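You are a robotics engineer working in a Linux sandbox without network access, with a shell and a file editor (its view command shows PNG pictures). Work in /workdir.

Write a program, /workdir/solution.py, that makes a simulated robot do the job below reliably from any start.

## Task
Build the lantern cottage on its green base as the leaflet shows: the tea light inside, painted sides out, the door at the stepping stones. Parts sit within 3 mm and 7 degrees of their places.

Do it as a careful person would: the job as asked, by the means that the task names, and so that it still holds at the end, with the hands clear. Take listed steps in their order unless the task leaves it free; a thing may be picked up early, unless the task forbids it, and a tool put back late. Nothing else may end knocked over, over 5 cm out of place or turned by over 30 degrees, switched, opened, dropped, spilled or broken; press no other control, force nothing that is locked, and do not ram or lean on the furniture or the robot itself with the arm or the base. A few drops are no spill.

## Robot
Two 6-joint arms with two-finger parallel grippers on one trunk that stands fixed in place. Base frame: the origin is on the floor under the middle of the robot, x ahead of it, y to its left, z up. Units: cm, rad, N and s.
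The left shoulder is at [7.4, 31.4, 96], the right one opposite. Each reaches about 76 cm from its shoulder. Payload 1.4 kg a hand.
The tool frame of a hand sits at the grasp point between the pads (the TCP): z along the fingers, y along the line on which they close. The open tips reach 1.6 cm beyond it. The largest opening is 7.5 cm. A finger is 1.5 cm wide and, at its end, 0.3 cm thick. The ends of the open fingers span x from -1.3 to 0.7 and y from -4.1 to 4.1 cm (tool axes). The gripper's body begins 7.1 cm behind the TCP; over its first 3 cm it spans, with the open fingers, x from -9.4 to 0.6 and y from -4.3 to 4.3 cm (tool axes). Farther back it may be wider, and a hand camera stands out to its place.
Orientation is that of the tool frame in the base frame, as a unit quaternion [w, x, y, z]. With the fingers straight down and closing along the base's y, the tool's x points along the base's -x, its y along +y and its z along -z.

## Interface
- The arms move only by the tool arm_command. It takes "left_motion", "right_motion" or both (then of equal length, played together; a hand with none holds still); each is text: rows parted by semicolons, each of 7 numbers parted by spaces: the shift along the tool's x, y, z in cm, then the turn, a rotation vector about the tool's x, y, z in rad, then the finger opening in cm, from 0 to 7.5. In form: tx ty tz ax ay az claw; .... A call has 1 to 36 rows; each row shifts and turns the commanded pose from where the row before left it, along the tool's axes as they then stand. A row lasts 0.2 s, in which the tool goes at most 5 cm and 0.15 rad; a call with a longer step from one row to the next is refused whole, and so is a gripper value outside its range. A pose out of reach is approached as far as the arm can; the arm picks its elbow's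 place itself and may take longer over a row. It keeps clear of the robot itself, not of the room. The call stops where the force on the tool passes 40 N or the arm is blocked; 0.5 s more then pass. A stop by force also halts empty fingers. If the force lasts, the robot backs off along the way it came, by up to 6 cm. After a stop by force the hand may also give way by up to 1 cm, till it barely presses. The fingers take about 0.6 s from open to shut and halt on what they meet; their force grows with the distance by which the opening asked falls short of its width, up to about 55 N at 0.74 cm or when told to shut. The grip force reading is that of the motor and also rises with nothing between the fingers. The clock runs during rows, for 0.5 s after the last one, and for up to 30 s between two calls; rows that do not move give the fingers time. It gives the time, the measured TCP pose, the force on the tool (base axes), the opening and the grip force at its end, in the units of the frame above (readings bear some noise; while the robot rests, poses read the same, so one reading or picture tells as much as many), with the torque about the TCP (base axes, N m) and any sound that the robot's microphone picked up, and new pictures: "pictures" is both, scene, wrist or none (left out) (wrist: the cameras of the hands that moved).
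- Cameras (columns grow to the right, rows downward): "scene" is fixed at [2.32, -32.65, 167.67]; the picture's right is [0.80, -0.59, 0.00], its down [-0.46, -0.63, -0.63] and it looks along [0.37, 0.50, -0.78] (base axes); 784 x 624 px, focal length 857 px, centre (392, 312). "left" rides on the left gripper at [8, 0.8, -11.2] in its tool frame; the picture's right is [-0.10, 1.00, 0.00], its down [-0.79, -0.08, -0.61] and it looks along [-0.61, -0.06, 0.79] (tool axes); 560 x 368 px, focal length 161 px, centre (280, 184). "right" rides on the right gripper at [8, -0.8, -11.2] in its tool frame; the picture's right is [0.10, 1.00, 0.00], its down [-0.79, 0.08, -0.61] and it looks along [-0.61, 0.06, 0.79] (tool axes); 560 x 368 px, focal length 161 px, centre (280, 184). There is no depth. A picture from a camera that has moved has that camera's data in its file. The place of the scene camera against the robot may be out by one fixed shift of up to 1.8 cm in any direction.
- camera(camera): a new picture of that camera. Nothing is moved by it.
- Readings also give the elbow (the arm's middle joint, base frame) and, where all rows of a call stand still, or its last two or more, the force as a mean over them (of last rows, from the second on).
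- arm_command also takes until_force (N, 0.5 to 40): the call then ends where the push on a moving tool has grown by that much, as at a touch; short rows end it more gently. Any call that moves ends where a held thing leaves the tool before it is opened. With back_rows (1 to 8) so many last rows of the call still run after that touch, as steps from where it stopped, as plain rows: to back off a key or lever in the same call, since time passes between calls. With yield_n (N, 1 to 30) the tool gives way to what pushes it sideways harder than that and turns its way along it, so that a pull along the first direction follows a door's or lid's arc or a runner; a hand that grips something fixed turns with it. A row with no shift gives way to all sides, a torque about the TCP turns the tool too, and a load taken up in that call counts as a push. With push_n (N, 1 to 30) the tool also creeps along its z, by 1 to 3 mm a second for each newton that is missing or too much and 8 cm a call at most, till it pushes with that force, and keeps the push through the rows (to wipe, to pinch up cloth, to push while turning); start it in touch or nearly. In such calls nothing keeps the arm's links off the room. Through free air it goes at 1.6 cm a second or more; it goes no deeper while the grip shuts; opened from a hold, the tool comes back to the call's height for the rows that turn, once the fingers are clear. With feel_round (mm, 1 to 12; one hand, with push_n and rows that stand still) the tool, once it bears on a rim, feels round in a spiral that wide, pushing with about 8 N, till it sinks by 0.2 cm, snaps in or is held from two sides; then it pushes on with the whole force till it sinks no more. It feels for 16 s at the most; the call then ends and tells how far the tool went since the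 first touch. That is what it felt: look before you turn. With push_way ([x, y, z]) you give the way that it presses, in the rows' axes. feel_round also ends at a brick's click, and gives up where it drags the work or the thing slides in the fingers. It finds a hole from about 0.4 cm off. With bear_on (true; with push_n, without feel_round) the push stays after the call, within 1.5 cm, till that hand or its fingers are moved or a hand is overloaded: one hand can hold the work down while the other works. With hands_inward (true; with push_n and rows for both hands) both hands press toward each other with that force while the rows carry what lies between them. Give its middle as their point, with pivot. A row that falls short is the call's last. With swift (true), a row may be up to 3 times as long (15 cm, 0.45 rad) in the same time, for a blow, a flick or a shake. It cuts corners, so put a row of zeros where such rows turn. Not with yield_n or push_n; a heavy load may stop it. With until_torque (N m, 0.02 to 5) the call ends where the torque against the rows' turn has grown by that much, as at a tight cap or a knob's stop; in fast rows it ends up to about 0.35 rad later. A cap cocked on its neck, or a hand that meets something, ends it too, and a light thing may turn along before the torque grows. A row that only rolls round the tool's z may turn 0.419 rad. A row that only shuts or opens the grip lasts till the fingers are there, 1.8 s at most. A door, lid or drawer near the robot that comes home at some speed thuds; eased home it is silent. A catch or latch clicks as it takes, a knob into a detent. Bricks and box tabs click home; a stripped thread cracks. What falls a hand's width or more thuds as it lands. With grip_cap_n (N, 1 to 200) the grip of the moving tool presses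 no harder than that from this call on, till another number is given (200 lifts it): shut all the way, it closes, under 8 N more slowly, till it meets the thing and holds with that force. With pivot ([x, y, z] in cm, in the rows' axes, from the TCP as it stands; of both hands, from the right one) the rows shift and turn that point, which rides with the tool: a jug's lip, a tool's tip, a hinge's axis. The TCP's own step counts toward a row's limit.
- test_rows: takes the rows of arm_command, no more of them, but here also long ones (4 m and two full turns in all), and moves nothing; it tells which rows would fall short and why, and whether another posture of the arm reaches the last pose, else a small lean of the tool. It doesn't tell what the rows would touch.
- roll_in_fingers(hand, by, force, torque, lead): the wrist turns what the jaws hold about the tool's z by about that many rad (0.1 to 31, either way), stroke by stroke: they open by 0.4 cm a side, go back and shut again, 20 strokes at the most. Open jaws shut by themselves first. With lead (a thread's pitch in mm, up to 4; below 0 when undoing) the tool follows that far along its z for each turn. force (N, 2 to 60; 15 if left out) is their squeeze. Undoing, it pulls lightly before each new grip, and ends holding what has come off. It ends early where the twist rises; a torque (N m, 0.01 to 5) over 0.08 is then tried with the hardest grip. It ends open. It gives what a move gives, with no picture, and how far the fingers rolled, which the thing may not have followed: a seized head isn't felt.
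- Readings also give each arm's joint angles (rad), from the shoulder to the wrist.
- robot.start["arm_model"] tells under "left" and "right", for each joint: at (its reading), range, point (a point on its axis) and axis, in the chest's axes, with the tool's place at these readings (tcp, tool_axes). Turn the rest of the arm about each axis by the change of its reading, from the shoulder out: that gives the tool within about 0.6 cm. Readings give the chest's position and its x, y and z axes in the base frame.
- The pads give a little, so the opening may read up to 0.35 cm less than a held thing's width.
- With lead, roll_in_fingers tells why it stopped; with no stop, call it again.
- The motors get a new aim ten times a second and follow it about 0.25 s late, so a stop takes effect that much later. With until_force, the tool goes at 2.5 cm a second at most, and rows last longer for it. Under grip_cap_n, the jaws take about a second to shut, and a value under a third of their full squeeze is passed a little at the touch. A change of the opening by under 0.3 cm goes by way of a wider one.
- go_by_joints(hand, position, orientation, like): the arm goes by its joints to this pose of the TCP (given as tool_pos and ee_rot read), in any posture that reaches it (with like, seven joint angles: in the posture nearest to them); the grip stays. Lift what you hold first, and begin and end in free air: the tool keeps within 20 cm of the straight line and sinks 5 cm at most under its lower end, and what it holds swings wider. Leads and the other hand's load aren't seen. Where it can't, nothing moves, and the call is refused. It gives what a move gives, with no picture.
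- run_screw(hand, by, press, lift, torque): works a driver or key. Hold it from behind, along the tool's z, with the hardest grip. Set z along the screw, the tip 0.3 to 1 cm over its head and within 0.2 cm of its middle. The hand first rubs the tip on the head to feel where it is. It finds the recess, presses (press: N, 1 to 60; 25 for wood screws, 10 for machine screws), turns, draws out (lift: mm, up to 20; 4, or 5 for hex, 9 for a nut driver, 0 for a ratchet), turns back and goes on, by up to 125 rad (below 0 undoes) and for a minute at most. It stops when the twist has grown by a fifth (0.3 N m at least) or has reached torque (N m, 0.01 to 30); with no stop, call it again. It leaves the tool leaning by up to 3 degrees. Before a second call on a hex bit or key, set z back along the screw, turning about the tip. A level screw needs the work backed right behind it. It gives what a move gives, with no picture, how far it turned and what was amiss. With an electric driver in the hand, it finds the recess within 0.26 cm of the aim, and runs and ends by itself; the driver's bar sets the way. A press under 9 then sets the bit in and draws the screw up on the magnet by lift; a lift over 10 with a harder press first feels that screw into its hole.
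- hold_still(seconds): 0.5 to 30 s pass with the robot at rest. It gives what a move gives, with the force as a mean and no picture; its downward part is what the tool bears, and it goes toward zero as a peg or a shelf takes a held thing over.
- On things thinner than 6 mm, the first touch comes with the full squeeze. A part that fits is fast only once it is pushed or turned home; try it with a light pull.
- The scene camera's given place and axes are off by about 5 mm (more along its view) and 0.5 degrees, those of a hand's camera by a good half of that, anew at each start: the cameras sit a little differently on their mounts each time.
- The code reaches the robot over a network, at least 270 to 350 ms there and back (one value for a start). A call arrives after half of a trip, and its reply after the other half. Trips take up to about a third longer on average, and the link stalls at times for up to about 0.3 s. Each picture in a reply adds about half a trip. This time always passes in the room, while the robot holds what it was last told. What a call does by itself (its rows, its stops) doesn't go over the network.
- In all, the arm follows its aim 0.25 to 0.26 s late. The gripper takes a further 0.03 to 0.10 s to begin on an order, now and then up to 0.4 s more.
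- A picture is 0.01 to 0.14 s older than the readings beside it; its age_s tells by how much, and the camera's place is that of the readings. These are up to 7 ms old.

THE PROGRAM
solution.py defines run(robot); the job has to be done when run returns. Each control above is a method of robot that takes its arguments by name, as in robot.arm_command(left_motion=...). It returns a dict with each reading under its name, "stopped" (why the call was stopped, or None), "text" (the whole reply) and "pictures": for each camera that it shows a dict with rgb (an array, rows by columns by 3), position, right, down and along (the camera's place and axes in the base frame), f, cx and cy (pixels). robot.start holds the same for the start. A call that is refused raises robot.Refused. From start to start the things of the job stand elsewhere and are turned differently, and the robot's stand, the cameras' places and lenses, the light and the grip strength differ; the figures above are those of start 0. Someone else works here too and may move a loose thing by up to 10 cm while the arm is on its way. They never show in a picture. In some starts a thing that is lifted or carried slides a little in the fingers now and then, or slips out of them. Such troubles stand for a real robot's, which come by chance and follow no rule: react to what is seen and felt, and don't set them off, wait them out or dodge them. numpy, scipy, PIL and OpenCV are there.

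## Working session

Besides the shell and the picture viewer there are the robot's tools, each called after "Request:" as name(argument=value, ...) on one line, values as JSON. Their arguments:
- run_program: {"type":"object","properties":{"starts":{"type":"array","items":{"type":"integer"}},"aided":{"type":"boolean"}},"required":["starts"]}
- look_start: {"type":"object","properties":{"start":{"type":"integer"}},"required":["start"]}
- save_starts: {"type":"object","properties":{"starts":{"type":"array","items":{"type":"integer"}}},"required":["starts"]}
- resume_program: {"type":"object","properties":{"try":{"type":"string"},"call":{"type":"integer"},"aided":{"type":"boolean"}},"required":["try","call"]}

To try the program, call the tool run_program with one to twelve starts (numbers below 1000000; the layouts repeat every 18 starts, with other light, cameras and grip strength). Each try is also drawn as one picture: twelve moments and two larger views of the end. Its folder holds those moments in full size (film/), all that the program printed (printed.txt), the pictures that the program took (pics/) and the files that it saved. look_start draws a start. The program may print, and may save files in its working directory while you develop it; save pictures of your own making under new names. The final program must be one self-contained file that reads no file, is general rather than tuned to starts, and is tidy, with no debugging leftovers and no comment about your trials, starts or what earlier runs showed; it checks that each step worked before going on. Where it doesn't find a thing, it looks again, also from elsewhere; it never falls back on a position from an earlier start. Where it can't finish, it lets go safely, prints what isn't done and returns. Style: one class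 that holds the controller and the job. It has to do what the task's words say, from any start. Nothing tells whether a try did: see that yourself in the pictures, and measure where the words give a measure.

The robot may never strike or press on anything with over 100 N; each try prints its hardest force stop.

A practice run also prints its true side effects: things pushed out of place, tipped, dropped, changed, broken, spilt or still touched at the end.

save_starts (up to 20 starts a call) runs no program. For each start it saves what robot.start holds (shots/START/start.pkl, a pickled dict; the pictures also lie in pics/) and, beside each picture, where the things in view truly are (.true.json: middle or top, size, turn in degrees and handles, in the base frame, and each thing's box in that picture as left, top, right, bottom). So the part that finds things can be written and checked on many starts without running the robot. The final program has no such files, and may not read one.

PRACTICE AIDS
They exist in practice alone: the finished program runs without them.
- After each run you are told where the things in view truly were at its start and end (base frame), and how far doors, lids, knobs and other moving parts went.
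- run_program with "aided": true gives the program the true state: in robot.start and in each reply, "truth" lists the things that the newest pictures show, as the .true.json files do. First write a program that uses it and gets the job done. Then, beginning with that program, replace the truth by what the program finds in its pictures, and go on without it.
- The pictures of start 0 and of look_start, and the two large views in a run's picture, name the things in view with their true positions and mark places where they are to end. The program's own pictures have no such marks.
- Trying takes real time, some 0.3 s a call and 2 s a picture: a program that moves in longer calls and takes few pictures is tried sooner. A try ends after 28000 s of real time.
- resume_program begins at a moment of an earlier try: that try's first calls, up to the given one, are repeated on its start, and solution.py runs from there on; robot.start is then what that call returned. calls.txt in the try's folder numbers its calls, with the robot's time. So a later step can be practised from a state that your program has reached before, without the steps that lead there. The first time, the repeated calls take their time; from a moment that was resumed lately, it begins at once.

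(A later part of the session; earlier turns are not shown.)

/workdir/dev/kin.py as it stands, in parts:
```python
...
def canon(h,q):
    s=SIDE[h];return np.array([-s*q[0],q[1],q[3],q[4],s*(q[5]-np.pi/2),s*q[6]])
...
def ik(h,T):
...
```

```bash
cd /workdir && cat dev/geo.py dev/util.py
```

```text
from vis import *
G=dict(bw=17.6,bd=15.6,br=2.,bh=2.,hx=-2.,hy=1.2,gw=8.95,gd=10.15,iw=6.27,id=7.5,gz=1.1,wr=1.98,wz=1.2,bx=5.8,by=-4.9,bz=2.8,bur=1.4,
 s1x=-2.05,s1y=-4.65,s2x=-1.75,s2y=-5.85,s3x=-2.25,s3y=-7.05,sw=2.2,sd=1.05,sh=.08,
 th=1.2,gaw=8.8,gah=6.2,gat=10.6,ww=7.5,wh=6.1,wx=1.7,wz0=2.9,wz1=4.9,wws=1.6,bwz0=2.9,bwz1=5.3,bww=2.4,dz=7.0,dr=.75,dw=2.3,dh=3.6,
 stw=11.,sth=1.6,str_=.6,slw=9.1,sld=1.4,sly=3.5,
 rl=11.4,rw=5.3,rz0=.45,rz1=1.2,rb=1.2,rzb=5.9,rzt=7.7,rin=5.6,pw=1.2,py=3.6,pz=8.9,tl=11.6,tw=.5,tx=5.35,tz=.55,tin=5.05,
 cw=2.3,ch=2.8,ci=1.35,lr=1.9,lh=1.8,fr=.42,fh=.85,fz=2.85,
 lw=42.,ly=-9.65,lz=.1,lty=4.,ltz=26.5)
def models(G):
    g=type('g',(),G);m={}
    hx,hy=g.hx,g.hy
    sh=lambda P:[(x-hx,y-hy) for x,y in P]
    m['base']=Model([upright(sh(rounded(g.bw,g.bd,g.br)),0,g.bh,'green',cuts=[upright(rect(g.gw,g.gd),g.gz,g.bh,'groove')]),
        upright(rect(g.iw,g.id),g.gz-.01,g.bh,'groove',caps=('groove','green'),cuts=[upright(ring(g.wr),g.wz,g.bh,'groove')]),
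        egg(g.bur,g.bur,g.bx-hx,g.by-hy,g.bz,'bush',16)]+[upright(sh(rounded(g.sw,g.sd,.45,x,y,3)),g.bh,g.bh+g.sh,'white') for x,y in ((g.s1x,g.s1y),(g.s2x,g.s2y),(g.s3x,g.s3y))])
    t=g.th/2;gable=[(-g.gaw/2,0),(g.gaw/2,0),(g.gaw/2,g.gah),(0,g.gat),(-g.gaw/2,g.gah)]
    pane=lambda P:facing(P,-t,t,'white')
    mark=lambda P,c:facing(P,-t-.02,-t+.02,c,seen=c=='door')
    m['wall']=Model([facing(rect(g.ww,g.wh,0,g.wh/2),-t,t,'white',caps=('pink','white'),cuts=[pane(rect(g.wws,g.wz1-g.wz0,x,(g.wz0+g.wz1)/2)) for x in (-g.wx,g.wx)])]+[mark(rect(2.2,.3,x,g.wz0-.25),'sill') for x in (-g.wx,g.wx)])
    m['window gable']=Model([facing(gable,-t,t,'white',caps=('blue','white'),cuts=[pane(rect(g.bww,g.bwz1-g.bwz0,0,(g.bwz0+g.bwz1)/2))]),mark(rect(3,.3,0,g.bwz0-.25),'sill')])
    m['door gable']=Model([facing(gable,-t,t,'white',caps=('yellow','white'),cuts=[pane(ring(g.dr,0,g.dz,12))]),mark(rect(2.1,.3,0,g.dz-1.05),'sill'),
        mark([(-g.dw/2,.9),(g.dw/2,.9)]+[(g.dw/2*np.cos(a),g.dh+g.dw/2*np.sin(a)) for a in np.linspace(0,np.pi,7)],'door')])
    m['stand']=Model([upright(rounded(g.stw,g.stw,g.str_,n=4),0,g.sth,'wood',cuts=[upright(rect(g.slw,g.sld,0,y),.7,g.sth,'slot') for y in (-g.sly,g.sly)])])
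    b=g.rb/2
    m['roof']=Model([facing([(s*g.rw,g.rz0),(s*g.rw,g.rz1),(s*b,g.rzb),(0,g.rzb),(0,g.rin)],-g.rl/2,g.rl/2,'roof') for s in (-1,1)]+
        [upright(rect(g.rb,g.rl),g.rzb,g.rzt,'ridge'),upright(rect(g.pw,g.pw,0,g.py),g.rzt,g.pz,'white')]+
        [facing([(s*g.tx,0),(s*g.tx,g.tz),(0,g.rin),(0,g.tin)],e*(g.tl/2-g.tw),e*g.tl/2,'white') for s in (-1,1) for e in (-1,1)])
    m['chimney']=Model([upright(rect(g.cw,g.cw),0,g.ch,'grey',cuts=[upright(rect(g.ci,g.ci),0,g.ch,'hole')])])
    m['tea light']=Model([upright(ring(g.lr),0,g.lh,'white'),egg(g.fr,g.fh,0,0,g.fz,'flame',10)])
    m['leaflet']=Model([Piece([[(x,y,z) for y,z in ((g.ly,g.lz),(g.ly+.25,g.lz-.1),(g.lty+.25,g.ltz-.1),(g.lty,g.ltz))] for x in (-g.lw/2,g.lw/2)],'paper')])
    return m
KIND={'cottage base':'base','door gable':'door gable','window gable':'window gable','cottage wall':'wall','cottage roof':'roof','chimney':'chimney','electric tea light':'tea light','slotted stand':'stand','leaflet':'leaflet'}
def bodies_from_truth(tr,mo,G,sig=(.04,.04,.002,.01,.01,.4)):
    B=[];tr=[t for t in tr if t['name'] in KIND]
    for t in tr:
        k=KIND[t['name']];T=trans(*t['centre'][:2],t['foot_top_z'][0])@rot('z',np.radians(t['yaw']))
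        if k=='base': T=T@trans(G['hx'],G['hy'],0)
        if k=='stand': continue
        B.append(Node(k,T,sig,model=mo[k]))
        if 'gable' in k: B.append(Node('stand',T@trans(0,-3.5,-.7),sig,model=mo['stand']))
    return B
H=dict(fx=.6,tz=1.45,t0=.3,b0=-.55,z1=-.55,t1=.58,b1=-2.3,i1=0.04,z2=-2.5,t2=1.29,b2=-4.05,i2=.16,z3=-5.,t3=2.35,b3=-7.,i3=.33)
def hand_model(w,H=H):
    g=type('g',(),H);P=[]
    lv=[(g.tz,g.b0,0,g.t0),(g.z1,g.b1,g.i1,g.t1),(g.z2,g.b2,g.i2,g.t2),(g.z3,g.b3,g.i3,g.t3)]
    for s in (-1,1):
        R=[[(x,s*(w/2+y),z) for x,y in ((g.fx,i),(g.fx,t),(b,t),(b,i))] for z,b,i,t in lv]
        P+=[Piece(R[k:k+2],'dark') for k in range(3)]
        P.append(upright(rect(10.1,2.1,-4.35,s*(w/2+1.45)),-6.8,-4.9,'dark',seen=False))
    P+=[upright(rect(10.1,8.6,-4.35,0),-9.4,-5.9,'dark',seen=False),upright(ring(3.,-4.4,0,8),-20,-9.4,'dark',seen=False)]
    return Model(P)
def mount(r,h): return inv(pose(r,h))@campose(r['pictures'][h])
def campose(p):
    T=np.eye(4);M_=np.c_[p['right'],p['down'],p['along']];u,_,v=np.linalg.svd(M_);T[:3,:3]=u@v;T[:3,3]=p['position'];return T
import pickle,json,numpy as np,cv2
from kin import *
def shot(s): return pickle.load(open(f'/workdir/shots/{s}/start.pkl','rb'))
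def truth(s):
    seen={}
    for c in ['scene','left','right']:
        for t in json.load(open(f'/workdir/shots/{s}/pics/000_{c}.true.json'))['things']:
            seen[(t['name'],tuple(t['centre']))]=t
    return list(seen.values())
def campose(p):
    T=np.eye(4);M=np.c_[p['right'],p['down'],p['along']];u,_,v=np.linalg.svd(M);T[:3,:3]=u@v;T[:3,3]=p['position'];return T
def proj(p,X,C=None):
    C=campose(p) if C is None else C
    Y=(np.asarray(X)-C[:3,3])@C[:3,:3]
    return Y[...,:2]/Y[...,2:]*p['f']+[p['cx']-.5,p['cy']-.5]
def rectify(p,T,u0,u1,v0,v1,ppc,C=None,grid=True):
    """plane = local xy of T"""
    u=np.arange(u0,u1,1/ppc);v=np.arange(v1,v0,-1/ppc);U,V=np.meshgrid(u,v)
    X=np.stack([U,V,0*U],-1)@T[:3,:3].T+T[:3,3];m=proj(p,X,C).astype(np.float32)
    a=cv2.remap(p['rgb'],m[...,0],m[...,1],cv2.INTER_CUBIC)
    if grid:
        for x in range(int(np.ceil(u0)),int(u1)+1):
            for y in range(int(np.ceil(v0)),int(v1)+1):
                cv2.circle(a,(int(round((x-u0)*ppc)),int(round((v1-y)*ppc))),3 if x==0 or y==0 else 2,(0,255,255) if x%5 and y%5 else (255,0,255),-1)
    return a
```

View /workdir/start0/pics/000_scene.png

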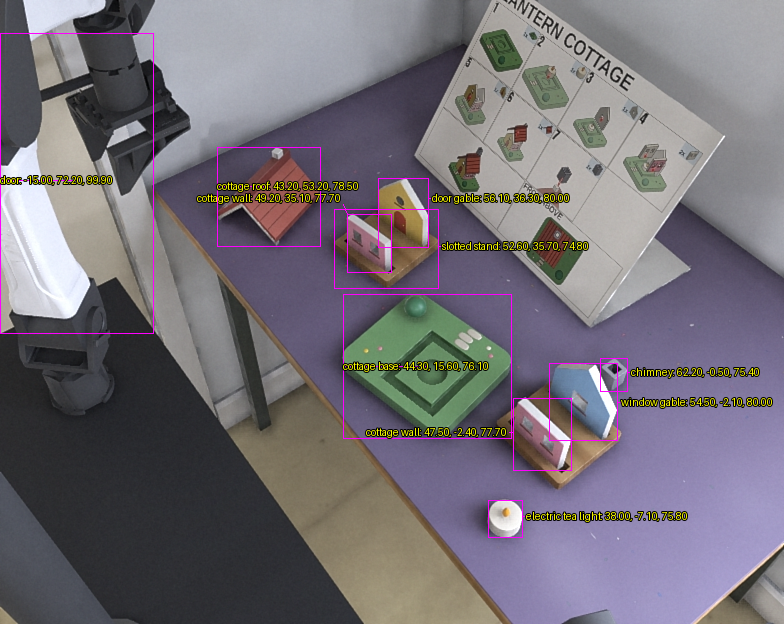

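View /workdir/tmp/o84.png

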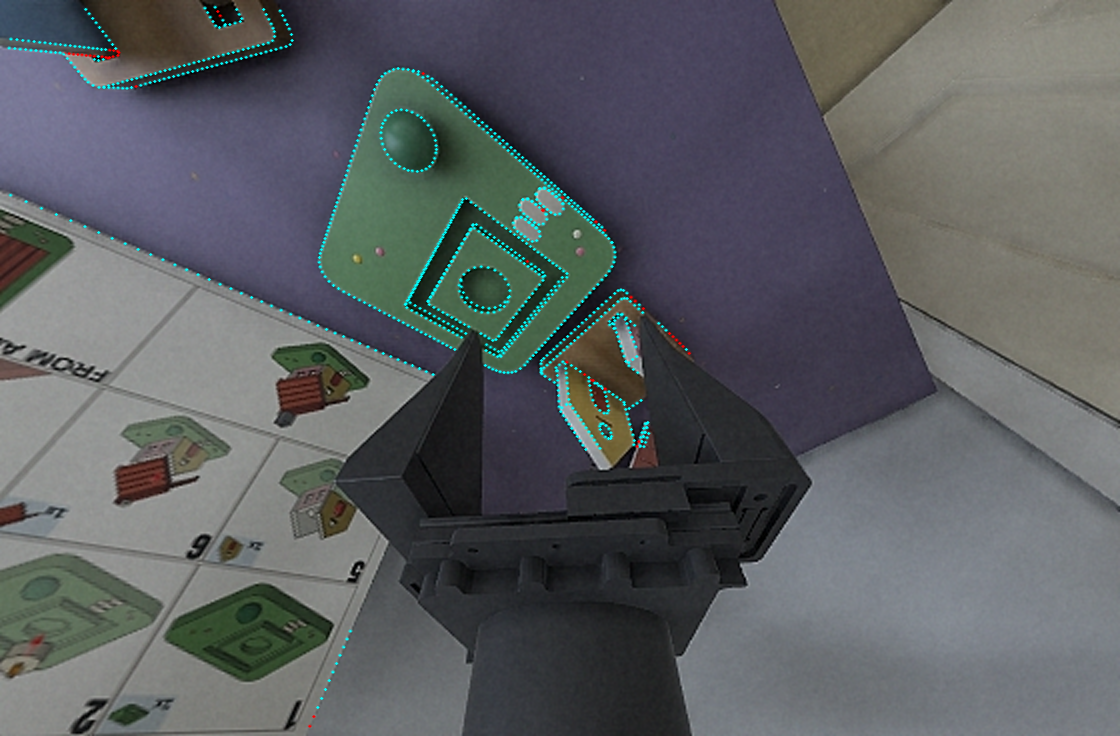

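```bash
cd /workdir && cat tmp/b2.py; cat shots/0/pics/000_scene.true.json | head -c 3000; ls runs/003_start4 runs/003_start4/pics | head -70
```

```text
import sys,time;sys.path.insert(0,'dev')
from util import *
from geo import *
data=[]
for s in range(54):
    d=shot(s);data.append(('scene',d['pictures']['scene'],sum([truth(k) for k in [s]],[]),None,None))
L=pickle.load(open('runs/003_start4/log.pkl','rb'))
for i,(tag,h,cmd,r) in enumerate(L):
    if tag=='view':
        tr=[t for t in L[-1][3]['truth'] if t['name']!='electric tea light' or i>98];data.append((h,r['pictures'][h],tr,r,i))
keys=[k for k in G];Gh=dict(G);st={}
sg={k:.3 for k in keys}
for k in 'bw bd gaw gat ww wh cw ch stw sth lr lw pz tl sly'.split(): sg[k]=.01
for k in 'ly lty'.split(): sg[k]=2.
hand=hand_model(7.5);mounts={}
for h in SIDE:
    vs=[];cam=Node('cam',mount(L[0][3],h),(.3,.3,.3,.3,.3,.3))
    for d in data:
        if d[0]==h: vs.append(View(d[1],cam,[Node('hand',trans(0,0,0),model=hand)]))
    fit(vs[::3],[cam],plan=((10,(5,3,2)),(4,(2,1.2,.8)),(2,(.6,.5))));mounts[h]=cam.T;print(h,delta(cam.T0,cam.T))
for it in range(6):
    mo=models(Gh);dE={}
    for k in keys:
        m2=models({**Gh,k:Gh[k]+.01});dE[k]={n:(m2[n].E-mo[n].E)/.01 for n in mo if np.abs(m2[n].E-mo[n].E).max()>1e-9}
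    A=np.diag([1/sg[k]**2 for k in keys]);b=A@np.array([Gh[k]-G[k] for k in keys]);offs=[];fits=[]
    for n,(h,p,tr,r,idx) in enumerate(data):
        B=bodies_from_truth(tr,mo,Gh);free=list(B)
        if h=='scene': cam=top=Node('cam',campose(p),(2,2,2,.6,.6,.6))
        else:
            top=Node('tool',pose(r,h),(1,1,1,4,4,4));cam=Node('cam',mounts[h],parent=top);B.append(Node('hand',trans(0,0,0),parent=top,model=hand))
        v=View(p,cam,B)
        if n in st: top.T=st[n]
        else: fit([v],[top],plan=((25,(15,10,7,5)),(25,(10,7,5)),(10,(4,3,2)),(4,(2,1.2,.8))),which=free)
        use,cov,col=fit([v],[top]+free,plan=((4,(2,1.2,.8)),(3,(.8,.6))),which=free);S=use[0][1];st[n]=top.T
        N=6*len(col);res,J=linearise(v,S,col,N);res,wt=weigh(S,res,.7);wt=wt/.7**2
        score=S['hit'].sum()/S['w'].sum();offs.append((score,np.sqrt(np.average(res**2,weights=wt))))
        fits.append((h,idx,top.T0,top.T,score,r and r[h+'_joint angles']))
        if it==5 and h!='scene': cv2.imwrite(f'tmp/o{idx}.png',draw(v,S,2)[:,:,::-1])
        if score<.5: continue
        Js=[];r0=linearise(v,S,{},0)[0]
        for k in keys:
            X=S['X'].copy()
            for bi,bd in enumerate(B):
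                if bd.name in dE[k]:
                    j=S['body']==bi;D=dE[k][bd.name];X[j]+=1e-3*(D[S['edge'][j],0]*(1-S['frac'][j,None])+D[S['edge'][j],1]*S['frac'][j,None])
            Js.append((linearise(v,{**S,'X':X},{},0)[0]-r0)/1e-3)
        P=np.zeros((N,N))
        for nd,c in col.items(): P[c:c+6,c:c+6]=np.linalg.inv(nd.cov)
        Js=np.array(Js).T;Hp=P+J.T@(J*wt[:,None]);gp=P@np.concatenate([delta(nd.T0,nd.T) for nd in col])+J.T@(wt*res);X=Js.T@(J*wt[:,None])
        A+=Js.T@(Js*wt[:,None])-X@np.linalg.solve(Hp,X.T);b+=Js.T@(wt*res)-X@np.linalg.solve(Hp,gp)
    x=-np.linalg.solve(A,b)
    for k,dx in zip(keys,x): Gh[k]+=dx
    offs=np.array(offs);print(it,offs[:54].mean(0),offs[54:].mean(0),(offs[:,0]<.5).sum(),np.abs(x).max())
print(','.join(f'{k}={v:.2f}' for k,v in Gh.items()))
pickle.dump((Gh,fits),open('tmp/b2.pkl','wb'))
for h,idx,T0,T,sc,q in fits[54:]: print(h,idx,'%.2f'%sc,'world dpos',T[:3,3]-T0[:3,3],'tool drot',np.degrees(delta(T0,T)[3:]),np.degrees(canon(h,q)).round())
{"time_s": 0.0, "things": [{"name": "cottage base", "centre": [44.3, 15.6, 76.1], "size": [17.6, 15.6, 4.3], "yaw": 101.0, "tilt": 0, "foot_top_z": [74.0, 78.3], "box": [343, 294, 511, 438]}, {"name": "door gable", "centre": [56.1, 36.3, 80.0], "size": [8.8, 1.2, 10.6], "yaw": -80.0, "tilt": 0, "foot_top_z": [74.7, 85.3], "box": [378, 178, 428, 247]}, {"name": "cottage wall", "centre": [49.2, 35.1, 77.7], "size": [7.5, 1.2, 6.1], "yaw": -80.0, "tilt": 0, "foot_top_z": [74.7, 80.8], "box": [347, 214, 391, 272]}, {"name": "window gable", "centre": [54.5, -2.1, 80.0], "size": [8.8, 1.2, 10.6], "yaw": -87.0, "tilt": 0, "foot_top_z": [74.7, 85.3], "box": [549, 363, 617, 440]}, {"name": "cottage wall", "centre": [47.5, -2.4, 77.7], "size": [7.5, 1.2, 6.1], "yaw": -87.0, "tilt": 0, "foot_top_z":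 [74.7, 80.8], "box": [513, 398, 571, 470]}, {"name": "cottage roof", "centre": [43.2, 53.2, 78.5], "size": [10.8, 11.6, 8.9], "yaw": -67.0, "tilt": 0, "foot_top_z": [74.0, 82.9], "box": [217, 147, 320, 246]}, {"name": "chimney", "centre": [62.2, -0.5, 75.4], "size": [2.3, 2.3, 2.8], "yaw": 0.0, "tilt": 0, "foot_top_z": [74.0, 76.8], "box": [600, 358, 627, 391]}, {"name": "electric tea light", "centre": [38.0, -7.1, 75.8], "size": [3.8, 3.8, 3.7], "yaw": 29.0, "tilt": 0, "foot_top_z": [74.0, 77.7], "box": [488, 500, 522, 537]}, {"name": "slotted stand", "centre": [52.6, 35.7, 74.8], "size": [11.0, 11.0, 1.6], "yaw": -80.0, "tilt": 0, "foot_top_z": [74.0, 75.6], "box": [334, 209, 438, 288]}, {"name": "door", "centre": [-15.0, 72.2, 99.9], "handles": [[12.2, 64.2, 97.8]], "moves": "turns", "axis": [0.0, 0.0, -1.0], "pivot": [-54.2, 69.8, 100.0], "now": 0.0, "shut_open": [0.0, 100.0], "box": [0, 33, 153, 333]}]}runs/003_start4:
calls.txt
film
film.png
log.pkl
pics
printed.txt
solution.py

runs/003_start4/pics:
000_left.json
000_left.png
000_right.json
000_right.png
000_scene.json
000_scene.png
094_left.json
094_left.png
095_left.json
095_left.png
097_left.json
097_left.png
098_left.json
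098_left.png
099_left.json
099_left.png
101_left.json
101_left.png
103_left.json
103_left.png
104_left.json
104_left.png
105_left.json
105_left.png
107_left.json
107_left.png
108_left.json
108_left.png
109_left.json
109_left.png
110_left.json
110_left.png
112_left.json
112_left.png
114_left.json
114_left.png
115_left.json
115_left.png
116_left.json
116_left.png
118_left.json
118_left.png
119_left.json
119_left.png
121_right.json
121_right.png
122_right.json
122_right.png
123_right.json
123_right.png
125_right.json
125_right.png
126_right.json
126_right.png
127_right.json
127_right.png
128_right.json
128_right.png
130_right.json
130_right.png
```

```bash
cd /workdir && cat > tmp/a1.py <<'E'
import sys;sys.path.insert(0,'dev')
from util import *
Gh,fits=pickle.load(open('tmp/b2.pkl','rb'))
for h,idx,T0,T,sc,q in fits[54:]:
    a=canon(h,q);b,sl=ik(h,T)
    print(h[0],idx,'%.2f'%sc,'p',T0[:3,3].round(0),'dpos',T[:3,3]-T0[:3,3],'wrot',np.degrees(Rot.from_matrix(T[:3,:3]@T0[:3,:3].T).as_rotvec()).round(1),'a',np.degrees(a).round(),'da',np.degrees(b-a).round(1))
E
python tmp/a1.py; cat runs/003_start4/printed.txt | cut -c1-200 | sed -n 1,140p
```

```text
l 80 0.89 p [52.  9. 90.] dpos [-0.12  0.2  -0.29] wrot [ 4.4  1.  -4.9] a [-25.  55.  41.  70.   6.  24.] da [-1.1  4.4 -7.7  5.4  2.6 -4.6]
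l 81 0.87 p [54. 10. 84.] dpos [-2.02  0.96 -2.19] wrot [ 5.6  4.7 -5.2] a [-22.  73.  20.  76.   4.  22.] da [-1.2  3.4 -1.5  4.3  2.7 -4.6]
l 82 0.90 p [52.  9. 81.] dpos [-0.25  0.61 -0.07] wrot [ 3.2 -0.2 -5.1] a [-27.  77.  21.  78.   0. -32.] da [-0.7 -3.4  7.5 -2.9  2.6 -4.7]
l 83 0.89 p [52.  8. 84.] dpos [ 0.75 -0.2   0.51] wrot [ 2.6 -1.5 -5.4] a [-29.  69.  27.  82.  -1. -71.] da [ -0.9   4.7 -10.    5.2   2.9  -4.6]
l 84 0.89 p [49. 12. 89.] dpos [-0.41  0.22 -0.44] wrot [ 3.   1.3 -5.7] a [-18.  50.  53.  76.   1.  72.] da [-0.9  3.  -4.5  3.6  2.3 -4.8]
l 85 0.90 p [47. 12. 83.] dpos [-0.32  0.08 -0.46] wrot [ 2.9  1.1 -5.6] a [-18.  45.  77.  57.   1.  87.] da [-0.9  2.2 -3.4  2.9  2.4 -4.6]
l 86 0.89 p [44.  9. 91.] dpos [-0.    0.36 -0.27] wrot [ 3.7  0.9 -5.3] a [-28.  42.  63.  71.   4.  37.] da [-0.9  2.8 -4.2  3.4  2.6 -4.5]
l 87 0.86 p [39. 24. 91.] dpos [-0.14  0.17 -0.14] wrot [ 3.3  1.8 -5.4] a [-9. 20. 96. 58.  2. 18.] da [-1.5  1.8 -2.   2.2  2.5 -4.1]
l 88 0.85 p [42. 24. 84.] dpos [-0.08  0.08 -0.11] wrot [ 3.1  1.8 -5.4] a [ -8.  28. 100.  45.   2.  18.] da [-1.5  1.8 -2.5  2.6  2.5 -4.1]
l 89 0.87 p [45. 25. 89.] dpos [-0.18 -0.02 -0.17] wrot [ 3.3  1.9 -5.2] a [-7. 28. 89. 52.  3. 16.] da [-1.5  1.8 -2.4  2.6  2.4 -4.1]
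l 90 0.88 p [50. 26. 90.] dpos [-0.24 -0.14 -0.32] wrot [ 4.   2.2 -4.5] a [-6. 29. 85. 45.  6. 15.] da [-1.6  1.9 -2.3  2.7  2.5 -4.2]
l 91 0.90 p [49. 28. 90.] dpos [-0.57 -0.64 -0.5 ] wrot [ 2.7  2.3 -5.5] a [ 2. 29. 87. 58.  1. 97.] da [-1.7  1.6 -1.9  2.3  2.4 -4. ]
l 92 0.80 p [49. 26. 90.] dpos [-0.12  0.09  0.01] wrot [ 2.6 -0.5 -5. ] a [-12.  35.  77.  62.   2. -68.] da [-0.9 -1.3  2.6 -1.4  2.2 -4.3]
l 93 0.83 p [49. 41. 91.] dpos [-0.24 -0.39 -0.46] wrot [ 3.3  3.  -4.1] a [14. 24. 93. 37. -2. -5.] da [-1.8  1.3 -1.4  2.1  2.5 -3.8]
l 94 0.82 p [50. 43. 86.] dpos [-0.23 -0.48 -0.46] wrot [ 3.3  3.1 -4. ] a [17. 31. 93. 30. -3. -7.] da [-1.7  1.3 -1.5  2.4  2.7 -3.7]
l 95 0.87 p [48. 43. 89.] dpos [ 0.1  -0.54 -0.02] wrot [ 2.9  2.9 -4.5] a [ 10.  32.  84.  53.   3. -71.] da [-1.9  1.4 -1.6  2.4  2.7 -3.1]
l 96 0.90 p [48. 43. 89.] dpos [-0.45 -0.93 -0.55] wrot [ 1.5  3.6 -5.2] a [23. 32. 85. 52. -3. 76.] da [-1.8  2.  -2.8  3.6  2.2 -3.7]
l 97 0.83 p [35. 39. 93.] dpos [-0.23 -0.17 -0.13] wrot [ 1.5  2.4 -5.4] a [16. 16. 98. 65. -1. -6.] da [-1.8  1.1 -0.7  1.5  2.  -3.7]
r 98 0.86 p [ 40. -25.  92.] dpos [-0.04 -0.08  0.02] wrot [-2.3  0.   2.3] a [ 7. 26. 86. 68.  0. -7.] da [ 1.1  0.3 -0.3  0.4 -2.2  1.2]
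r 99 0.84 p [ 52. -30.  84.] dpos [-0.19  0.24 -0.03] wrot [-2.5  0.5  1.8] a [ 0. 45. 73. 50. -0. -0.] da [ 1.2 -0.   0.2  0.3 -2.3  1.1]
r 100 0.78 p [ 50. -31.  82.] dpos [0.05 0.07 0.07] wrot [-2.  -0.1  1.9] a [ 3. 49. 71. 59. -0. 56.] da [ 1.  -0.1  0.5 -0.4 -2.1  1. ]
r 101 0.88 p [ 56. -25.  84.] dpos [-0.16 -0.01 -0.09] wrot [-2.9  0.5  1.1] a [ 6. 44. 78. 34. -3. -5.] da [ 1.   0.3 -0.5  0.9 -2.6  1.2]
r 102 0.88 p [ 60. -24.  82.] dpos [-0.15  0.04 -0.12] wrot [-2.8  0.5  0.8] a [ 7. 50. 72. 28. -3. -6.] da [ 0.9  0.5 -0.7  1.  -2.5  1.2]
r 103 0.90 p [ 48. -22.  92.] dpos [-0.1  -0.08 -0.06] wrot [-2.8  0.1  1.5] a [ 11.  31.  78.  56.  -3. -10.] da [ 1.1  0.4 -0.4  0.6 -2.7  1.1]
r 104 0.90 p [ 50. -13.  92.] dpos [-0.07 -0.04 -0.05] wrot [-3.1 -0.5  1.4] a [ 22.  37.  69.  56.  -7. -20.] da [ 1.1  0.6 -0.8  0.8 -2.7  1.3]
r 105 0.86 p [ 49. -13.  91.] dpos [-0.24 -0.06 -0.11] wrot [-2.8 -1.9  2.3] a [25. 60. 30. 87. -1. 26.] da [ 1.3 -4.1  8.3 -4.8 -3.3  1.1]
r 106 0.88 p [ 47. -10.  90.] dpos [-0.01 -0.06 -0.05] wrot [-3.1 -0.2  1.7] a [ 29.  39.  71.  64. -21. -77.] da [ 1.   1.  -1.4  1.2 -2.7  1.1]
r 107 0.88 p [45. -8. 88.] dpos [-0.1   0.04 -0.2 ] wrot [-3.1 -0.6  1.9] a [ 29.  40.  72.  60. -10. -57.] da [ 1.2  0.9 -1.2  1.2 -2.9  1.1]
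r 108 0.89 p [43. -9. 92.] dpos [-0.02 -0.1  -0.15] wrot [-3.1 -0.9  1.7] a [ 29.  32.  76.  60.  -8. -37.] da [ 1.2  0.6 -0.7  0.6 -2.9  1.1]
dict_keys(['stopped', 'text', 'time_s', 'left_tool_pos', 'left_ee_rot', 'left_wrist_force', 'left_moment', 'left_gripper_width', 'left_grasp_force', 'left_joint angles', 'left_elbow', 'right_tool_pos'
[{'name': 'cottage base', 'centre': [53.7, 8.5, 76.1], 'size': [17.6, 15.6, 4.3], 'yaw': -86.0, 'tilt': 0, 'foot_top_z': [74.0, 78.3]}, {'name': 'door gable', 'centre': [56.7, 25.1, 80.0], 'size': [8.
still t 1.1 pos [25.83 46.97 95.79] err [0.01 0.01 0.  ] dq mrad [ 0.  1. -1.  0. -0. -0.] F [0.4, 0.0, -0.3] 
still t 2.4 pos [25.83 46.97 95.79] err [0.01 0.01 0.  ] dq mrad [ 0.  1. -1.  0. -0. -0.] F [0.2, 0.0, 0.0] 
still t 3.6 pos [25.83 46.97 95.79] err [0.01 0.01 0.  ] dq mrad [ 0.  1. -1.  0. -0. -0.] F [-0.5, 0.1, 0.5] 
time_s: 3.6
left_tool_pos: [25.83, 46.97, 95.79]
left_ee_rot: [-0.001, 0.0, 1.0, 0.009]
left_wrist_force: [-0.5, 0.1, 0.5]
left_mean force: [0.02, -0.13, -0.18]
left_moment: [-0.03, -0.02, 0.01]
left_gripper_width: 7.51
left_grasp_force: 0.0
left_joint angles: [-0.602, 0.086, 0.0, 1.824, 1.223, 1.587, -0.602]
left_elbow: [9.51, 32.4, 122.28]
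right_tool_pos: [26.51, -45.77, 95.71]
right_ee_rot: [-0.003, 0.001, 1.0, -0.005]
right_wrist_force: [-0.3, 0.2, 0.4]
right_mean force: [-0.07, 0.06, 0.1]
right_moment: [-0.02, 0.0, 0.02]
right_gripper_width: 7.51
right_grasp_force: 0.0
right_joint angles: [-0.559, 0.089, 0.0, 1.824, 1.229, 1.581, -0.557]
right_elbow: [9.7, -32.29, 122.31]
left joints allow a turn about the tool's z of: [1.396, -2.793]
chest position: [0.01, -0.01, 96.0]
chest axes: [[1.0, 0.0, 0.0], [0.0, 1.0, 0.0], [0.0, 0.0, 1.0]]
go t 7.9 pos [41.81 10.06 92.11] err [-0.19  0.06  0.11] dq mrad [ 1. -7.  6.  2. -6. -1.] F [1.7, -0.2, 0.0] 
still t 9.1 pos [41.82 10.08 92.11] err [-0.18  0.08  0.11] dq mrad [ 3. -8.  8.  1. -8. -2.] F [-0.6, 0.4, -0.7] 
still t 10.3 pos [41.83 10.08 92.11] err [-0.17  0.08  0.11] dq mrad [ 3. -7.  7.  1. -8. -2.] F [-0.9, 0.3, -0.2] 
ax0 1 t 11.4 pos [42.13 10.05 92.18] err [-0.07  0.05  0.18] dq mrad [ 3. -5.  1.  3. -7. -0.] F [-3.2, 2.2, -0.9] 
ax0 1 t 12.4 pos [42.31  9.92 92.16] err [-0.09 -0.08  0.16] dq mrad [ 1. -4.  0.  2. -8.  2.] F [-1.3, 0.2, 0.3] 
ax0 1 t 13.5 pos [42.44  9.88 92.2 ] err [-0.16 -0.12  0.2 ] dq mrad [-2. -7.  3.  1. -5.  4.] F [-0.8, 0.9, -0.2] 
ax0 1 t 14.6 pos [42.69  9.91 92.16] err [-0.11 -0.09  0.16] dq mrad [-1. -6.  3.  1. -5.  3.] F [-3.9, 2.0, -0.7] 
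ax0 1 t 15.7 pos [42.87  9.85 92.18] err [-0.13 -0.15  0.18] dq mrad [-2. -5.  1.  2. -5.  5.] F [-3.2, 2.0, -1.0] 
ax0 1 t 16.8 pos [43.05  9.88 92.17] err [-0.15 -0.12  0.17] dq mrad [-2. -7.  4.  0. -5.  4.] F [-3.9, 1.7, -0.6] 
ax0 -1 t 17.8 pos [42.98  9.9  92.13] err [-0.02 -0.1   0.13] dq mrad [ 0.  0. -5.  4. -6.  4.] F [1.6, 0.0, -0.4] 
ax0 -1 t 18.9 pos [42.68 10.03 91.75] err [-0.12  0.03 -0.25] dq mrad [ 2.  7. -1.  5. -6.  1.] F [1.5, -0.6, 0.4] 
ax0 -1 t 19.9 pos [42.47 10.05 91.82] err [-0.13  0.05 -0.18] dq mrad [ 2.  4.  1.  4. -5. -1.] F [1.4, -1.6, 0.0] 
ax0 -1 t 20.9 pos [42.33 10.04 91.81] err [-0.07  0.04 -0.19] dq mrad [ 2.  7. -3.  5. -5. -1.] F [2.7, -0.7, 0.2] 
ax0 -1 t 22.0 pos [42.15 10.   91.84] err [-0.05 -0.   -0.16] dq mrad [ 1.  8. -6.  7. -5. -1.] F [1.5, -0.3, 0.2] 
ax0 -1 t 23.1 pos [41.94  9.96 91.85] err [-0.06 -0.04 -0.15] dq mrad [ 1.  8. -6.  6. -7. -0.] F [1.3, -0.3, 0.7] 
ax0 -1 t 24.1 pos [41.73  9.96 91.84] err [-0.07 -0.04 -0.16] dq mrad [ 1. 10. -9. 10. -6.  0.] F [1.6, -0.3, 0.3] 
ax0 -1 t 25.2 pos [41.57  9.96 91.83] err [-0.03 -0.04 -0.17] dq mrad [ 2. 11. -9.  9. -8. -1.] F [1.0, -0.1, 1.1] 
ax0 -1 t 26.2 pos [41.33  9.97 91.83] err [-0.07 -0.03 -0.17] dq mrad [ 2.  9. -7.  8. -8. -1.] F [4.4, -2.2, 0.1] 
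ax0 -1 t 27.2 pos [41.12  9.98 91.83] err [-0.08 -0.02 -0.17] dq mrad [ 2.  8. -6.  7. -8. -1.] F [1.1, -0.7, 0.3] 
ax0 -1 t 28.3 pos [40.99 10.04 91.74] err [-0.01  0.04 -0.26] dq mrad [ 4. 10. -5.  4. -8. -3.] F [1.0, -0.3, 0.3] 
ax0 -1 t 29.4 pos [40.73  9.96 91.78] err [-0.07 -0.04 -0.22] dq mrad [ 2.  9. -5.  6. -8.  1.] F [2.4, -1.8, 0.4] 
ax0 1 t 30.4 pos [40.86  9.98 91.96] err [-0.14 -0.02 -0.04] dq mrad [ 1.  1.  0.  4. -8.  2.] F [-1.0, 0.3, 0.0] 
ax0 1 t 31.4 pos [41.1  10.01 92.11] err [-0.1   0.01  0.11] dq mrad [ 2. -4.  1.  3. -7.  2.] F [-1.6, 0.9, 0.3] 
ax0 1 t 32.5 pos [41.26  9.95 92.04] err [-0.14 -0.05  0.04] dq mrad [ 1. -4.  4.  0. -7.  4.] F [-3.3, 1.1, -0.7] 
ax0 1 t 33.5 pos [41.39  9.8  92.08] err [-0.21 -0.2   0.08] dq mrad [-3. -6.  6. -2. -7.  8.] F [-1.2, 0.1, -0.4] 
ax0 1 t 34.6 pos [41.62  9.76 92.1 ] err [-0.18 -0.24  0.1 ] dq mrad [-5. -5.  4. -1. -5.  7.] F [-1.2, -0.2, -1.1] 
ax0 1 t 35.6 pos [41.77  9.89 92.07] err [-0.23 -0.11  0.07] dq mrad [-2. -8.  9. -2. -6.  5.] F [-0.9, 1.4, 0.1] 
ax1 1 t 36.7 pos [41.84 10.1  92.09] err [-0.16 -0.1   0.09] dq mrad [-2. -2.  0.  4. -5.  4.] F [-0.9, -0.1, -0.1] 
ax1 1 t 37.7 pos [41.91 10.2  92.15] err [-0.09 -0.2   0.15] dq mrad [-3.  0. -6.  7. -4.  6.] F [2.4, -2.1, 1.3] 
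ax1 1 t 38.8 pos [41.93 10.43 91.98] err [-0.07 -0.17 -0.02] dq mrad [-3.  4. -5.  4. -3.  5.] F [0.5, -0.2, 0.7] 
ax1 1 t 39.8 pos [41.91 10.66 91.94] err [-0.09 -0.14 -0.06] dq mrad [-2.  7. -9.  9. -3.  7.] F [0.5, -1.5, -0.3] 
ax1 1 t 40.9 pos [41.86 10.88 91.87] err [-0.14 -0.12 -0.13] dq mrad [-2.  5. -3.  5. -3.  5.] F [4.2, -1.5, 0.7] 
ax1 1 t 41.9 pos [41.91 11.06 91.83] err [-0.09 -0.14 -0.17] dq mrad [-2. 10. -9.  9. -2.  7.] F [1.1, -0.6, -0.2] 
ax1 -1 t 43.0 pos [41.8  10.9  91.82] err [-0.2  -0.1  -0.18] dq mrad [-3.  6. -1.  6. -2.  4.] F [0.6, -0.3, 0.0] 
ax1 -1 t 44.0 pos [41.84 10.92 91.83] err [-0.16  0.12 -0.17] dq mrad [ 2.  3.  3.  5. -3. -1.] F [-1.1, 0.9, -0.5] 
ax1 -1 t 45.0 pos [41.88 10.71 91.98] err [-0.12  0.11 -0.02] dq mrad [ 3. -4.  7. -0. -4. -0.] F [-2.2, 1.0, -0.9] 
ax1 -1 t 46.1 pos [41.95 10.5  92.1 ] err [-0.05  0.1   0.1 ] dq mrad [ 4. -4.  3.  2. -5. -1.] F [-0.8, 0.4, -0.2] 
ax1 -1 t 47.1 pos [41.93 10.29 92.14] err [-0.07  0.09  0.14] dq mrad [ 3. -5.  2.  3. -5. -1.] F [-1.5, 0.8, -0.7] 
ax1 -1 t 48.2 pos [41.94 10.04 92.22] err [-0.06  0.04  0.22] dq mrad [ 2. -6.  0.  4. -4.  0.] F [-1.2, 0.9, -1.3] 
ax1 -1 t 49.2 pos [41.89  9.86 92.23] err [-0.11  0.06  0.23] dq mrad [ 3. -7.  2.  4. -7. -0.] F [-2.2, 2.0, -0.4] 
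ax1 -1 t 50.3 pos [41.93  9.67 92.14] err [-0.07  0.07  0.14] dq mrad [ 3. -6.  3.  1. -7. -1.] F [-1.0, 1.0, 0.9] 
ax1 -1 t 51.3 pos [41.92  9.38 92.2 ] err [-0.08 -0.02  0.2 ] dq mrad [ 1. -4. -1.  4. -6.  1.] F [-1.9, 1.0, -1.9] 
ax1 -1 t 52.4 pos [41.87  9.19 92.23] err [-0.13 -0.01  0.23] dq mrad [ 2. -7.  3.  3. -8.  1.] F [1.3, -0.7, 0.8] 
ax1 -1 t 53.4 pos [41.85  9.06 92.24] err [-0.15  0.06  0.24] dq mrad [  3. -10.   6.   2.  -8.  -0.] F [-0.8, 0.7, 0.1] 
ax1 -1 t 54.4 pos [41.92  8.82 92.14] err [-0.08  0.02  0.14] dq mrad [ 3. -6.  4. -0. -8. -0.] F [-1.4, 0.7, -0.3] 
ax1 1 t 55.5 pos [41.97  8.89 92.12] err [-0.03 -0.11  0.12] dq mrad [ 1. -1. -3.  2. -8.  2.] F [1.0, -1.0, 0.3] 
ax1 1 t 56.5 pos [41.94  8.99 92.09] err [-0.06 -0.21  0.09] dq mrad [-2.  3. -8.  6. -7.  5.] F [1.0, 0.6, 0.8] 
ax1 1 t 57.6 pos [41.94  9.11 92.03] err [-0.06 -0.29  0.03] dq mrad [ -4.   7. -13.   9.  -6.   8.] F [1.4, -0.1, 1.2] 
ax1 1 t 58.6 pos [41.95  9.32 91.89] err [-0.05 -0.28 -0.11] dq mrad [ -3.  10. -11.   7.  -7.   6.] F [0.2, -0.4, -0.5] 
ax1 1 t 59.7 pos [41.89  9.63 91.76] err [-0.11 -0.17 -0.24] dq mrad [-2.  9. -4.  4. -6.  7.] F [1.1, -0.6, -0.8] 
ax1 1 t 60.7 pos [41.88  9.88 91.83] err [-0.12 -0.12 -0.17] dq mrad [-2.  8. -5.  7. -4.  6.] F [-0.2, -0.3, 0.0] 
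ax2 1 t 61.8 pos [41.81  9.87 91.85] err [-0.19 -0.13 -0.35] dq mrad [-2.  8.  2.  2. -5.  5.] F [1.6, 0.3, -0.7] 
ax2 1 t 62.8 pos [41.8   9.92 92.  ] err [-0.2  -0.08 -0.4 ] dq mrad [-1.  7.  6. -1. -5.  4.] F [-0.5, 0.0, -0.7] 
ax2 1 t 63.9 pos [41.85  9.92 92.26] err [-0.15 -0.08 -0.34] dq mrad [-1.  6.  4. -1. -4.  6.] F [1.0, -0.2, -1.1] 
ax2 1 t 64.9 pos [41.8   9.94 92.43] err [-0.2  -0.06 -0.37] dq mrad [-1.  8.  3.  2. -6.  4.] F [0.3, 0.0, -0.4] 
ax2 1 t 66.0 pos [41.86  9.9  92.75] err [-0.14 -0.1  -0.25] dq mrad [-1.  6.  1.  2. -6.  6.] F [-0.9, 0.4, -0.7] 
ax2 1 t 67.0 pos [41.8   9.91 92.93] err [-0.2  -0.09 -0.27] dq mrad [-2.  4.  4.  1. -4.  5.] F [-0.5, -1.2, 1.0] 
ax2 -1 t 68.0 pos [41.81  9.78 92.9 ] err [-0.19 -0.22 -0.1 ] dq mrad [-4.  4. -3.  5. -5.  5.] F [1.3, -1.2, 1.2] 
ax2 -1 t 69.1 pos [41.93  9.91 92.77] err [-0.07 -0.09 -0.03] dq mrad [-0.  6. -8.  9. -5.  5.] F [-1.7, 1.2, -1.0] 
ax2 -1 t 70.1 pos [41.92  9.84 92.66] err [-0.08 -0.16  0.06] dq mrad [-1.  4. -8.  8. -6.  4.] F [0.6, -0.2, 0.2] 
ax2 -1 t 71.2 pos [41.85  9.91 92.37] err [-0.15 -0.09 -0.03] dq mrad [-1.  3. -3.  7. -5.  4.] F [1.6, -0.7, 0.4] 
ax2 -1 t 72.2 pos [41.93  9.87 92.27] err [-0.07 -0.13  0.07] dq mrad [-1.  3. -8.  8. -6.  5.] F [0.0, -0.5, 0.3] 
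ax2 -1 t 73.3 pos [41.98  9.86 92.14] err [-0.02 -0.14  0.14] dq mrad [ -1.   3. -11.  10.  -5.   5.] F [-0.7, -0.7, 0.1] 
ax2 -1 t 74.3 pos [41.94  9.89 91.86] err [-0.06 -0.11  0.06] dq mrad [-1.  2. -5.  5. -5.  3.] F [0.2, -0.1, 0.8] 
ax2 -1 t 75.4 pos [41.93  9.85 91.7 ] err [-0.07 -0.15  0.1 ] dq mrad [-2.  0. -4.  4. -4.  4.] F [2.6, -0.7, 1.1] 
ax2 -1 t 76.5 pos [41.96  9.86 91.52] err [-0.04 -0.14  0.12] dq mrad [-1.  1. -6.  6. -4.  4.] F [3.3, -0.9, 1.6] 
ax2 -1 t 77.5 pos [41.93  9.8  91.4 ] err [-0.07 -0.2   0.2 ] dq mrad [-3.  1. -9.  9. -4.  5.] F [2.2, -0.1, 0.9] 
ax2 -1 t 78.5 pos [41.98  9.81 91.23] err [-0.02 -0.19  0.23] dq mrad [ -2.   2. -12.  11.  -4.   5.] F [0.2, -0.1, -0.1] 
ax2 -1 t 79.6 pos [41.91  9.83 91.01] err [-0.09 -0.17  0.21] dq mrad [-3. -1. -7.  8. -4.  5.] F [0.9, 0.0, 0.6] 
ax2 1 t 80.6 pos [41.89  9.84 91.03] err [-0.11 -0.16  0.03] dq mrad [-3. -1.  0.  1. -4.  5.] F [-0.6, -0.9, -0.6] 
ax2 1 t 81.7 pos [41.8   9.94 91.05] err [-0.2  -0.06 -0.15] dq mrad [-1.  1.  4.  1. -5.  4.] F [-0.6, 1.1, -0.2] 
ax2 1 t 82.7 pos [41.84  9.91 91.2 ] err [-0.16 -0.09 -0.2 ] dq mrad [-2.  2.  6. -2. -4.  4.] F [1.0, -0.1, -0.6] 
ax2 1 t 83.8 pos [41.86  9.94 91.38] err [-0.14 -0.06 -0.22] dq mrad [-1.  2.  6. -3. -4.  3.] F [-1.2, -0.5, 0.1] 
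ax2 1 t 84.8 pos [41.83  9.97 91.56] err [-0.17 -0.03 -0.24] dq mrad [-0.  2.  7. -2. -6.  3.] F [0.0, 0.3, -1.2] 
ax2 1 t 85.8 pos [41.75  9.96 91.68] err [-0.25 -0.04 -0.32] dq mrad [-1.  4.  7.  0. -5.  4.] F [-0.9, 0.5, -0.7] 
taken
dict_keys(['stopped', 'text', 'taken', 'truth', 'pictures'])
view t 88.0 pos [51.89  8.82 90.09] err [-0.11 -0.18  0.09] dq mrad [-2. -8. 11. -7. -4.  3.] F [-2.1, 1.2, -0.8] 
UNREACHABLE [-0.39  1.34  0.24  1.4   0.07  0.38] -2.208370952165552
view t 89.6 pos [54.35  9.58 83.86] err [ 0.34 -0.23  0.37] dq mrad [ -2. -40.  67. -48.   0.   3.] F [-1.6, -0.2, 1.0] 
UNREACHABLE [-0.47  1.39  0.24  1.51  0.   -0.57] -3.7387787187815675
view t 92.4 pos [52.35  9.02 80.67] err [ 1.62 -0.66 -0.65] dq mrad [   2.  -56.  132. -150.    4.    4.] F [-6.5, 3.8, -0.8] 
UNREACHABLE [-0.53  1.31  0.24  1.68 -0.02 -1.39] -1.887189279428874
view t 94.9 pos [52.37  8.49 84.34] err [ 1.95 -0.43 -1.17] dq mrad [  14. -100.  243. -256.    5.  154.] F [3.1, -1.5, -0.7] 
view t 100.5 pos [49.14 12.1  88.99] err [-0.86  0.1  -1.01] dq mrad [  -0. -145.  308. -178.    7.  156.] F [5.0, -1.3, 0.2] 
view t 102.2 pos [47.44 12.43 82.77] err [-0.56  0.43 -1.23] dq mrad [   4.  -63.  162. -116.    9.  161.] F [2.7, 0.2, -1.0] 
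view t 105.0 pos [43.75  8.52 90.96] err [-0.25 -0.48 -1.04] dq mrad [ -8. -33.  95. -71.  27. 177.] F [3.2, -1.4, 0.5] 
view t 107.3 pos [39.27 23.95 91.07] err [-2.73 -1.05 -0.93] dq mrad [ -29. -111.  193.  -95.   26.  194.] F [2.5, -1.5, 0.4] 
view t 108.9 pos [41.51 24.18 84.38] err [-2.49 -0.82 -0.62] dq mrad [ -22. -106.  191. -113.   28.  186.] F [2.1, -0.7, 1.2] 
view t 110.5 pos [45.03 24.73 88.97] err [-2.97 -0.27 -1.03] dq mrad [  -9. -131.  245. -130.   30.  175.] F [-2.1, 0.8, -0.5] 
view t 112.0 pos [49.91 25.5  90.47] err [-3.09  0.5  -0.53] dq mrad [  -4. -146.  255. -123.   61.  160.] F [0.5, -1.2, 0.6] 
view t 115.8 pos [48.64 27.51 89.99] err [-3.36  0.51 -1.01] dq mrad [   6. -182.  331. -167.   20.  149.] F [2.4, -0.2, -0.3] 
view t 122.2 pos [48.98 25.62 90.25] err [-3.02  0.62 -0.75] dq mrad [  -3. -128.  243. -136.   20.  171.] F [-2.6, 0.1, -0.6] 
view t 126.0 pos [48.56 40.61 90.93] err [-5.44  0.61 -1.07] dq mrad [  31. -224.  392. -193.   56.  114.] F [0.0, 0.7, 0.1] 
view t 127.5 pos [50.15 42.9  86.38] err [-5.85  0.9  -0.62] dq mrad [  42. -232.  418. -214.   51.  110.] F [-3.3, -1.2, 0.0] 
view t 130.7 pos [48.24 42.65 89.32] err [-5.76  0.65 -0.68] dq mrad [  32. -231.  412. -201.   16.  138.] F [2.3, 0.4, 0.7] 
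view t 136.6 pos [48.37 42.6  89.09] err [-5.63  0.6  -0.91] dq mrad [  54. -279.  506. -251.   14.  100.] F [0.0, 0.6, -1.9] 
view t 140.4 pos [34.91 38.54 92.87] err [-5.09 -1.46 -1.13] dq mrad [  21. -219.  346. -150.   -9.  147.] F [-0.1, 0.0, -0.3] 
view t 143.4 pos [ 39.79 -25.07  92.03] err [-0.21 -0.07  0.03] dq mrad [-3. -3.  5.  4.  5.  3.] F [0.2, 0.6, -0.2] 
view t 145.6 pos [ 51.74 -30.05  84.32] err [-0.26 -0.05  0.32] dq mrad [ -0. -15.  14.   0.  -2.   1.] F [-3.2, 0.2, -1.1] 
view t 148.4 pos [ 50.21 -31.09  82.27] err [ 0.21 -0.09  0.27] dq mrad [ -2.  -9.   4. -10.  -2.  -3.] F [-3.9, -0.5, -0.2] 
view t 151.5 pos [ 55.9  -25.19  83.68] err [-0.1  -0.19 -0.32] dq mrad [-3.  7. -2.  4. -1.  7.] F [0.5, -0.2, -0.2] 
view t 152.9 pos [ 59.89 -24.2   82.12] err [-0.11 -0.2   0.12] dq mrad [-3. -4.  1.  6.  1.  5.] F [-3.0, -0.3, 0.7] 
view t 155.2 pos [ 48.01 -22.06  91.79] err [ 0.01 -0.06 -0.21] dq mrad [ 0.  3.  4. -5. -3.  4.] F [1.8, -0.1, 0.0] 
view t 157.0 pos [ 49.8  -13.13  92.14] err [-0.2  -0.13  0.14] dq mrad [ -2. -11.  12.  -1.   4.   7.] F [-2.5, -1.5, -1.3] 
UNREACHABLE [0.44 1.18 0.24 1.72 0.   0.61] -1.3946914074080325
view t 159.8 pos [ 49.3  -12.62  91.35] err [ 0.47 -0.07 -0.12] dq mrad [  -9. -140.  278. -192.  -25. -152.] F [1.1, 0.7, 0.4] 
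view t 164.1 pos [46.86 -9.58 89.73] err [ 0.86  0.42 -0.27] dq mrad [   8.   22.  -23.   10.  -35. -168.] F [0.7, 0.6, 1.4] 
view t 165.9 pos [45.36 -7.52 88.07] err [1.36 0.48 0.07] dq mrad [   2.    3.   -8.  -27.  -43. -160.] F [1.2, 1.7, -0.3] 
view t 167.5 pos [42.94 -9.15 91.64] err [ 0.94  0.85 -0.36] dq mrad [  14.   -2.   17.  -52.  -55. -169.] F [2.3, 1.4, 1.0] 
5.0 0.1
3.0 0.0
1.18 0.1
```

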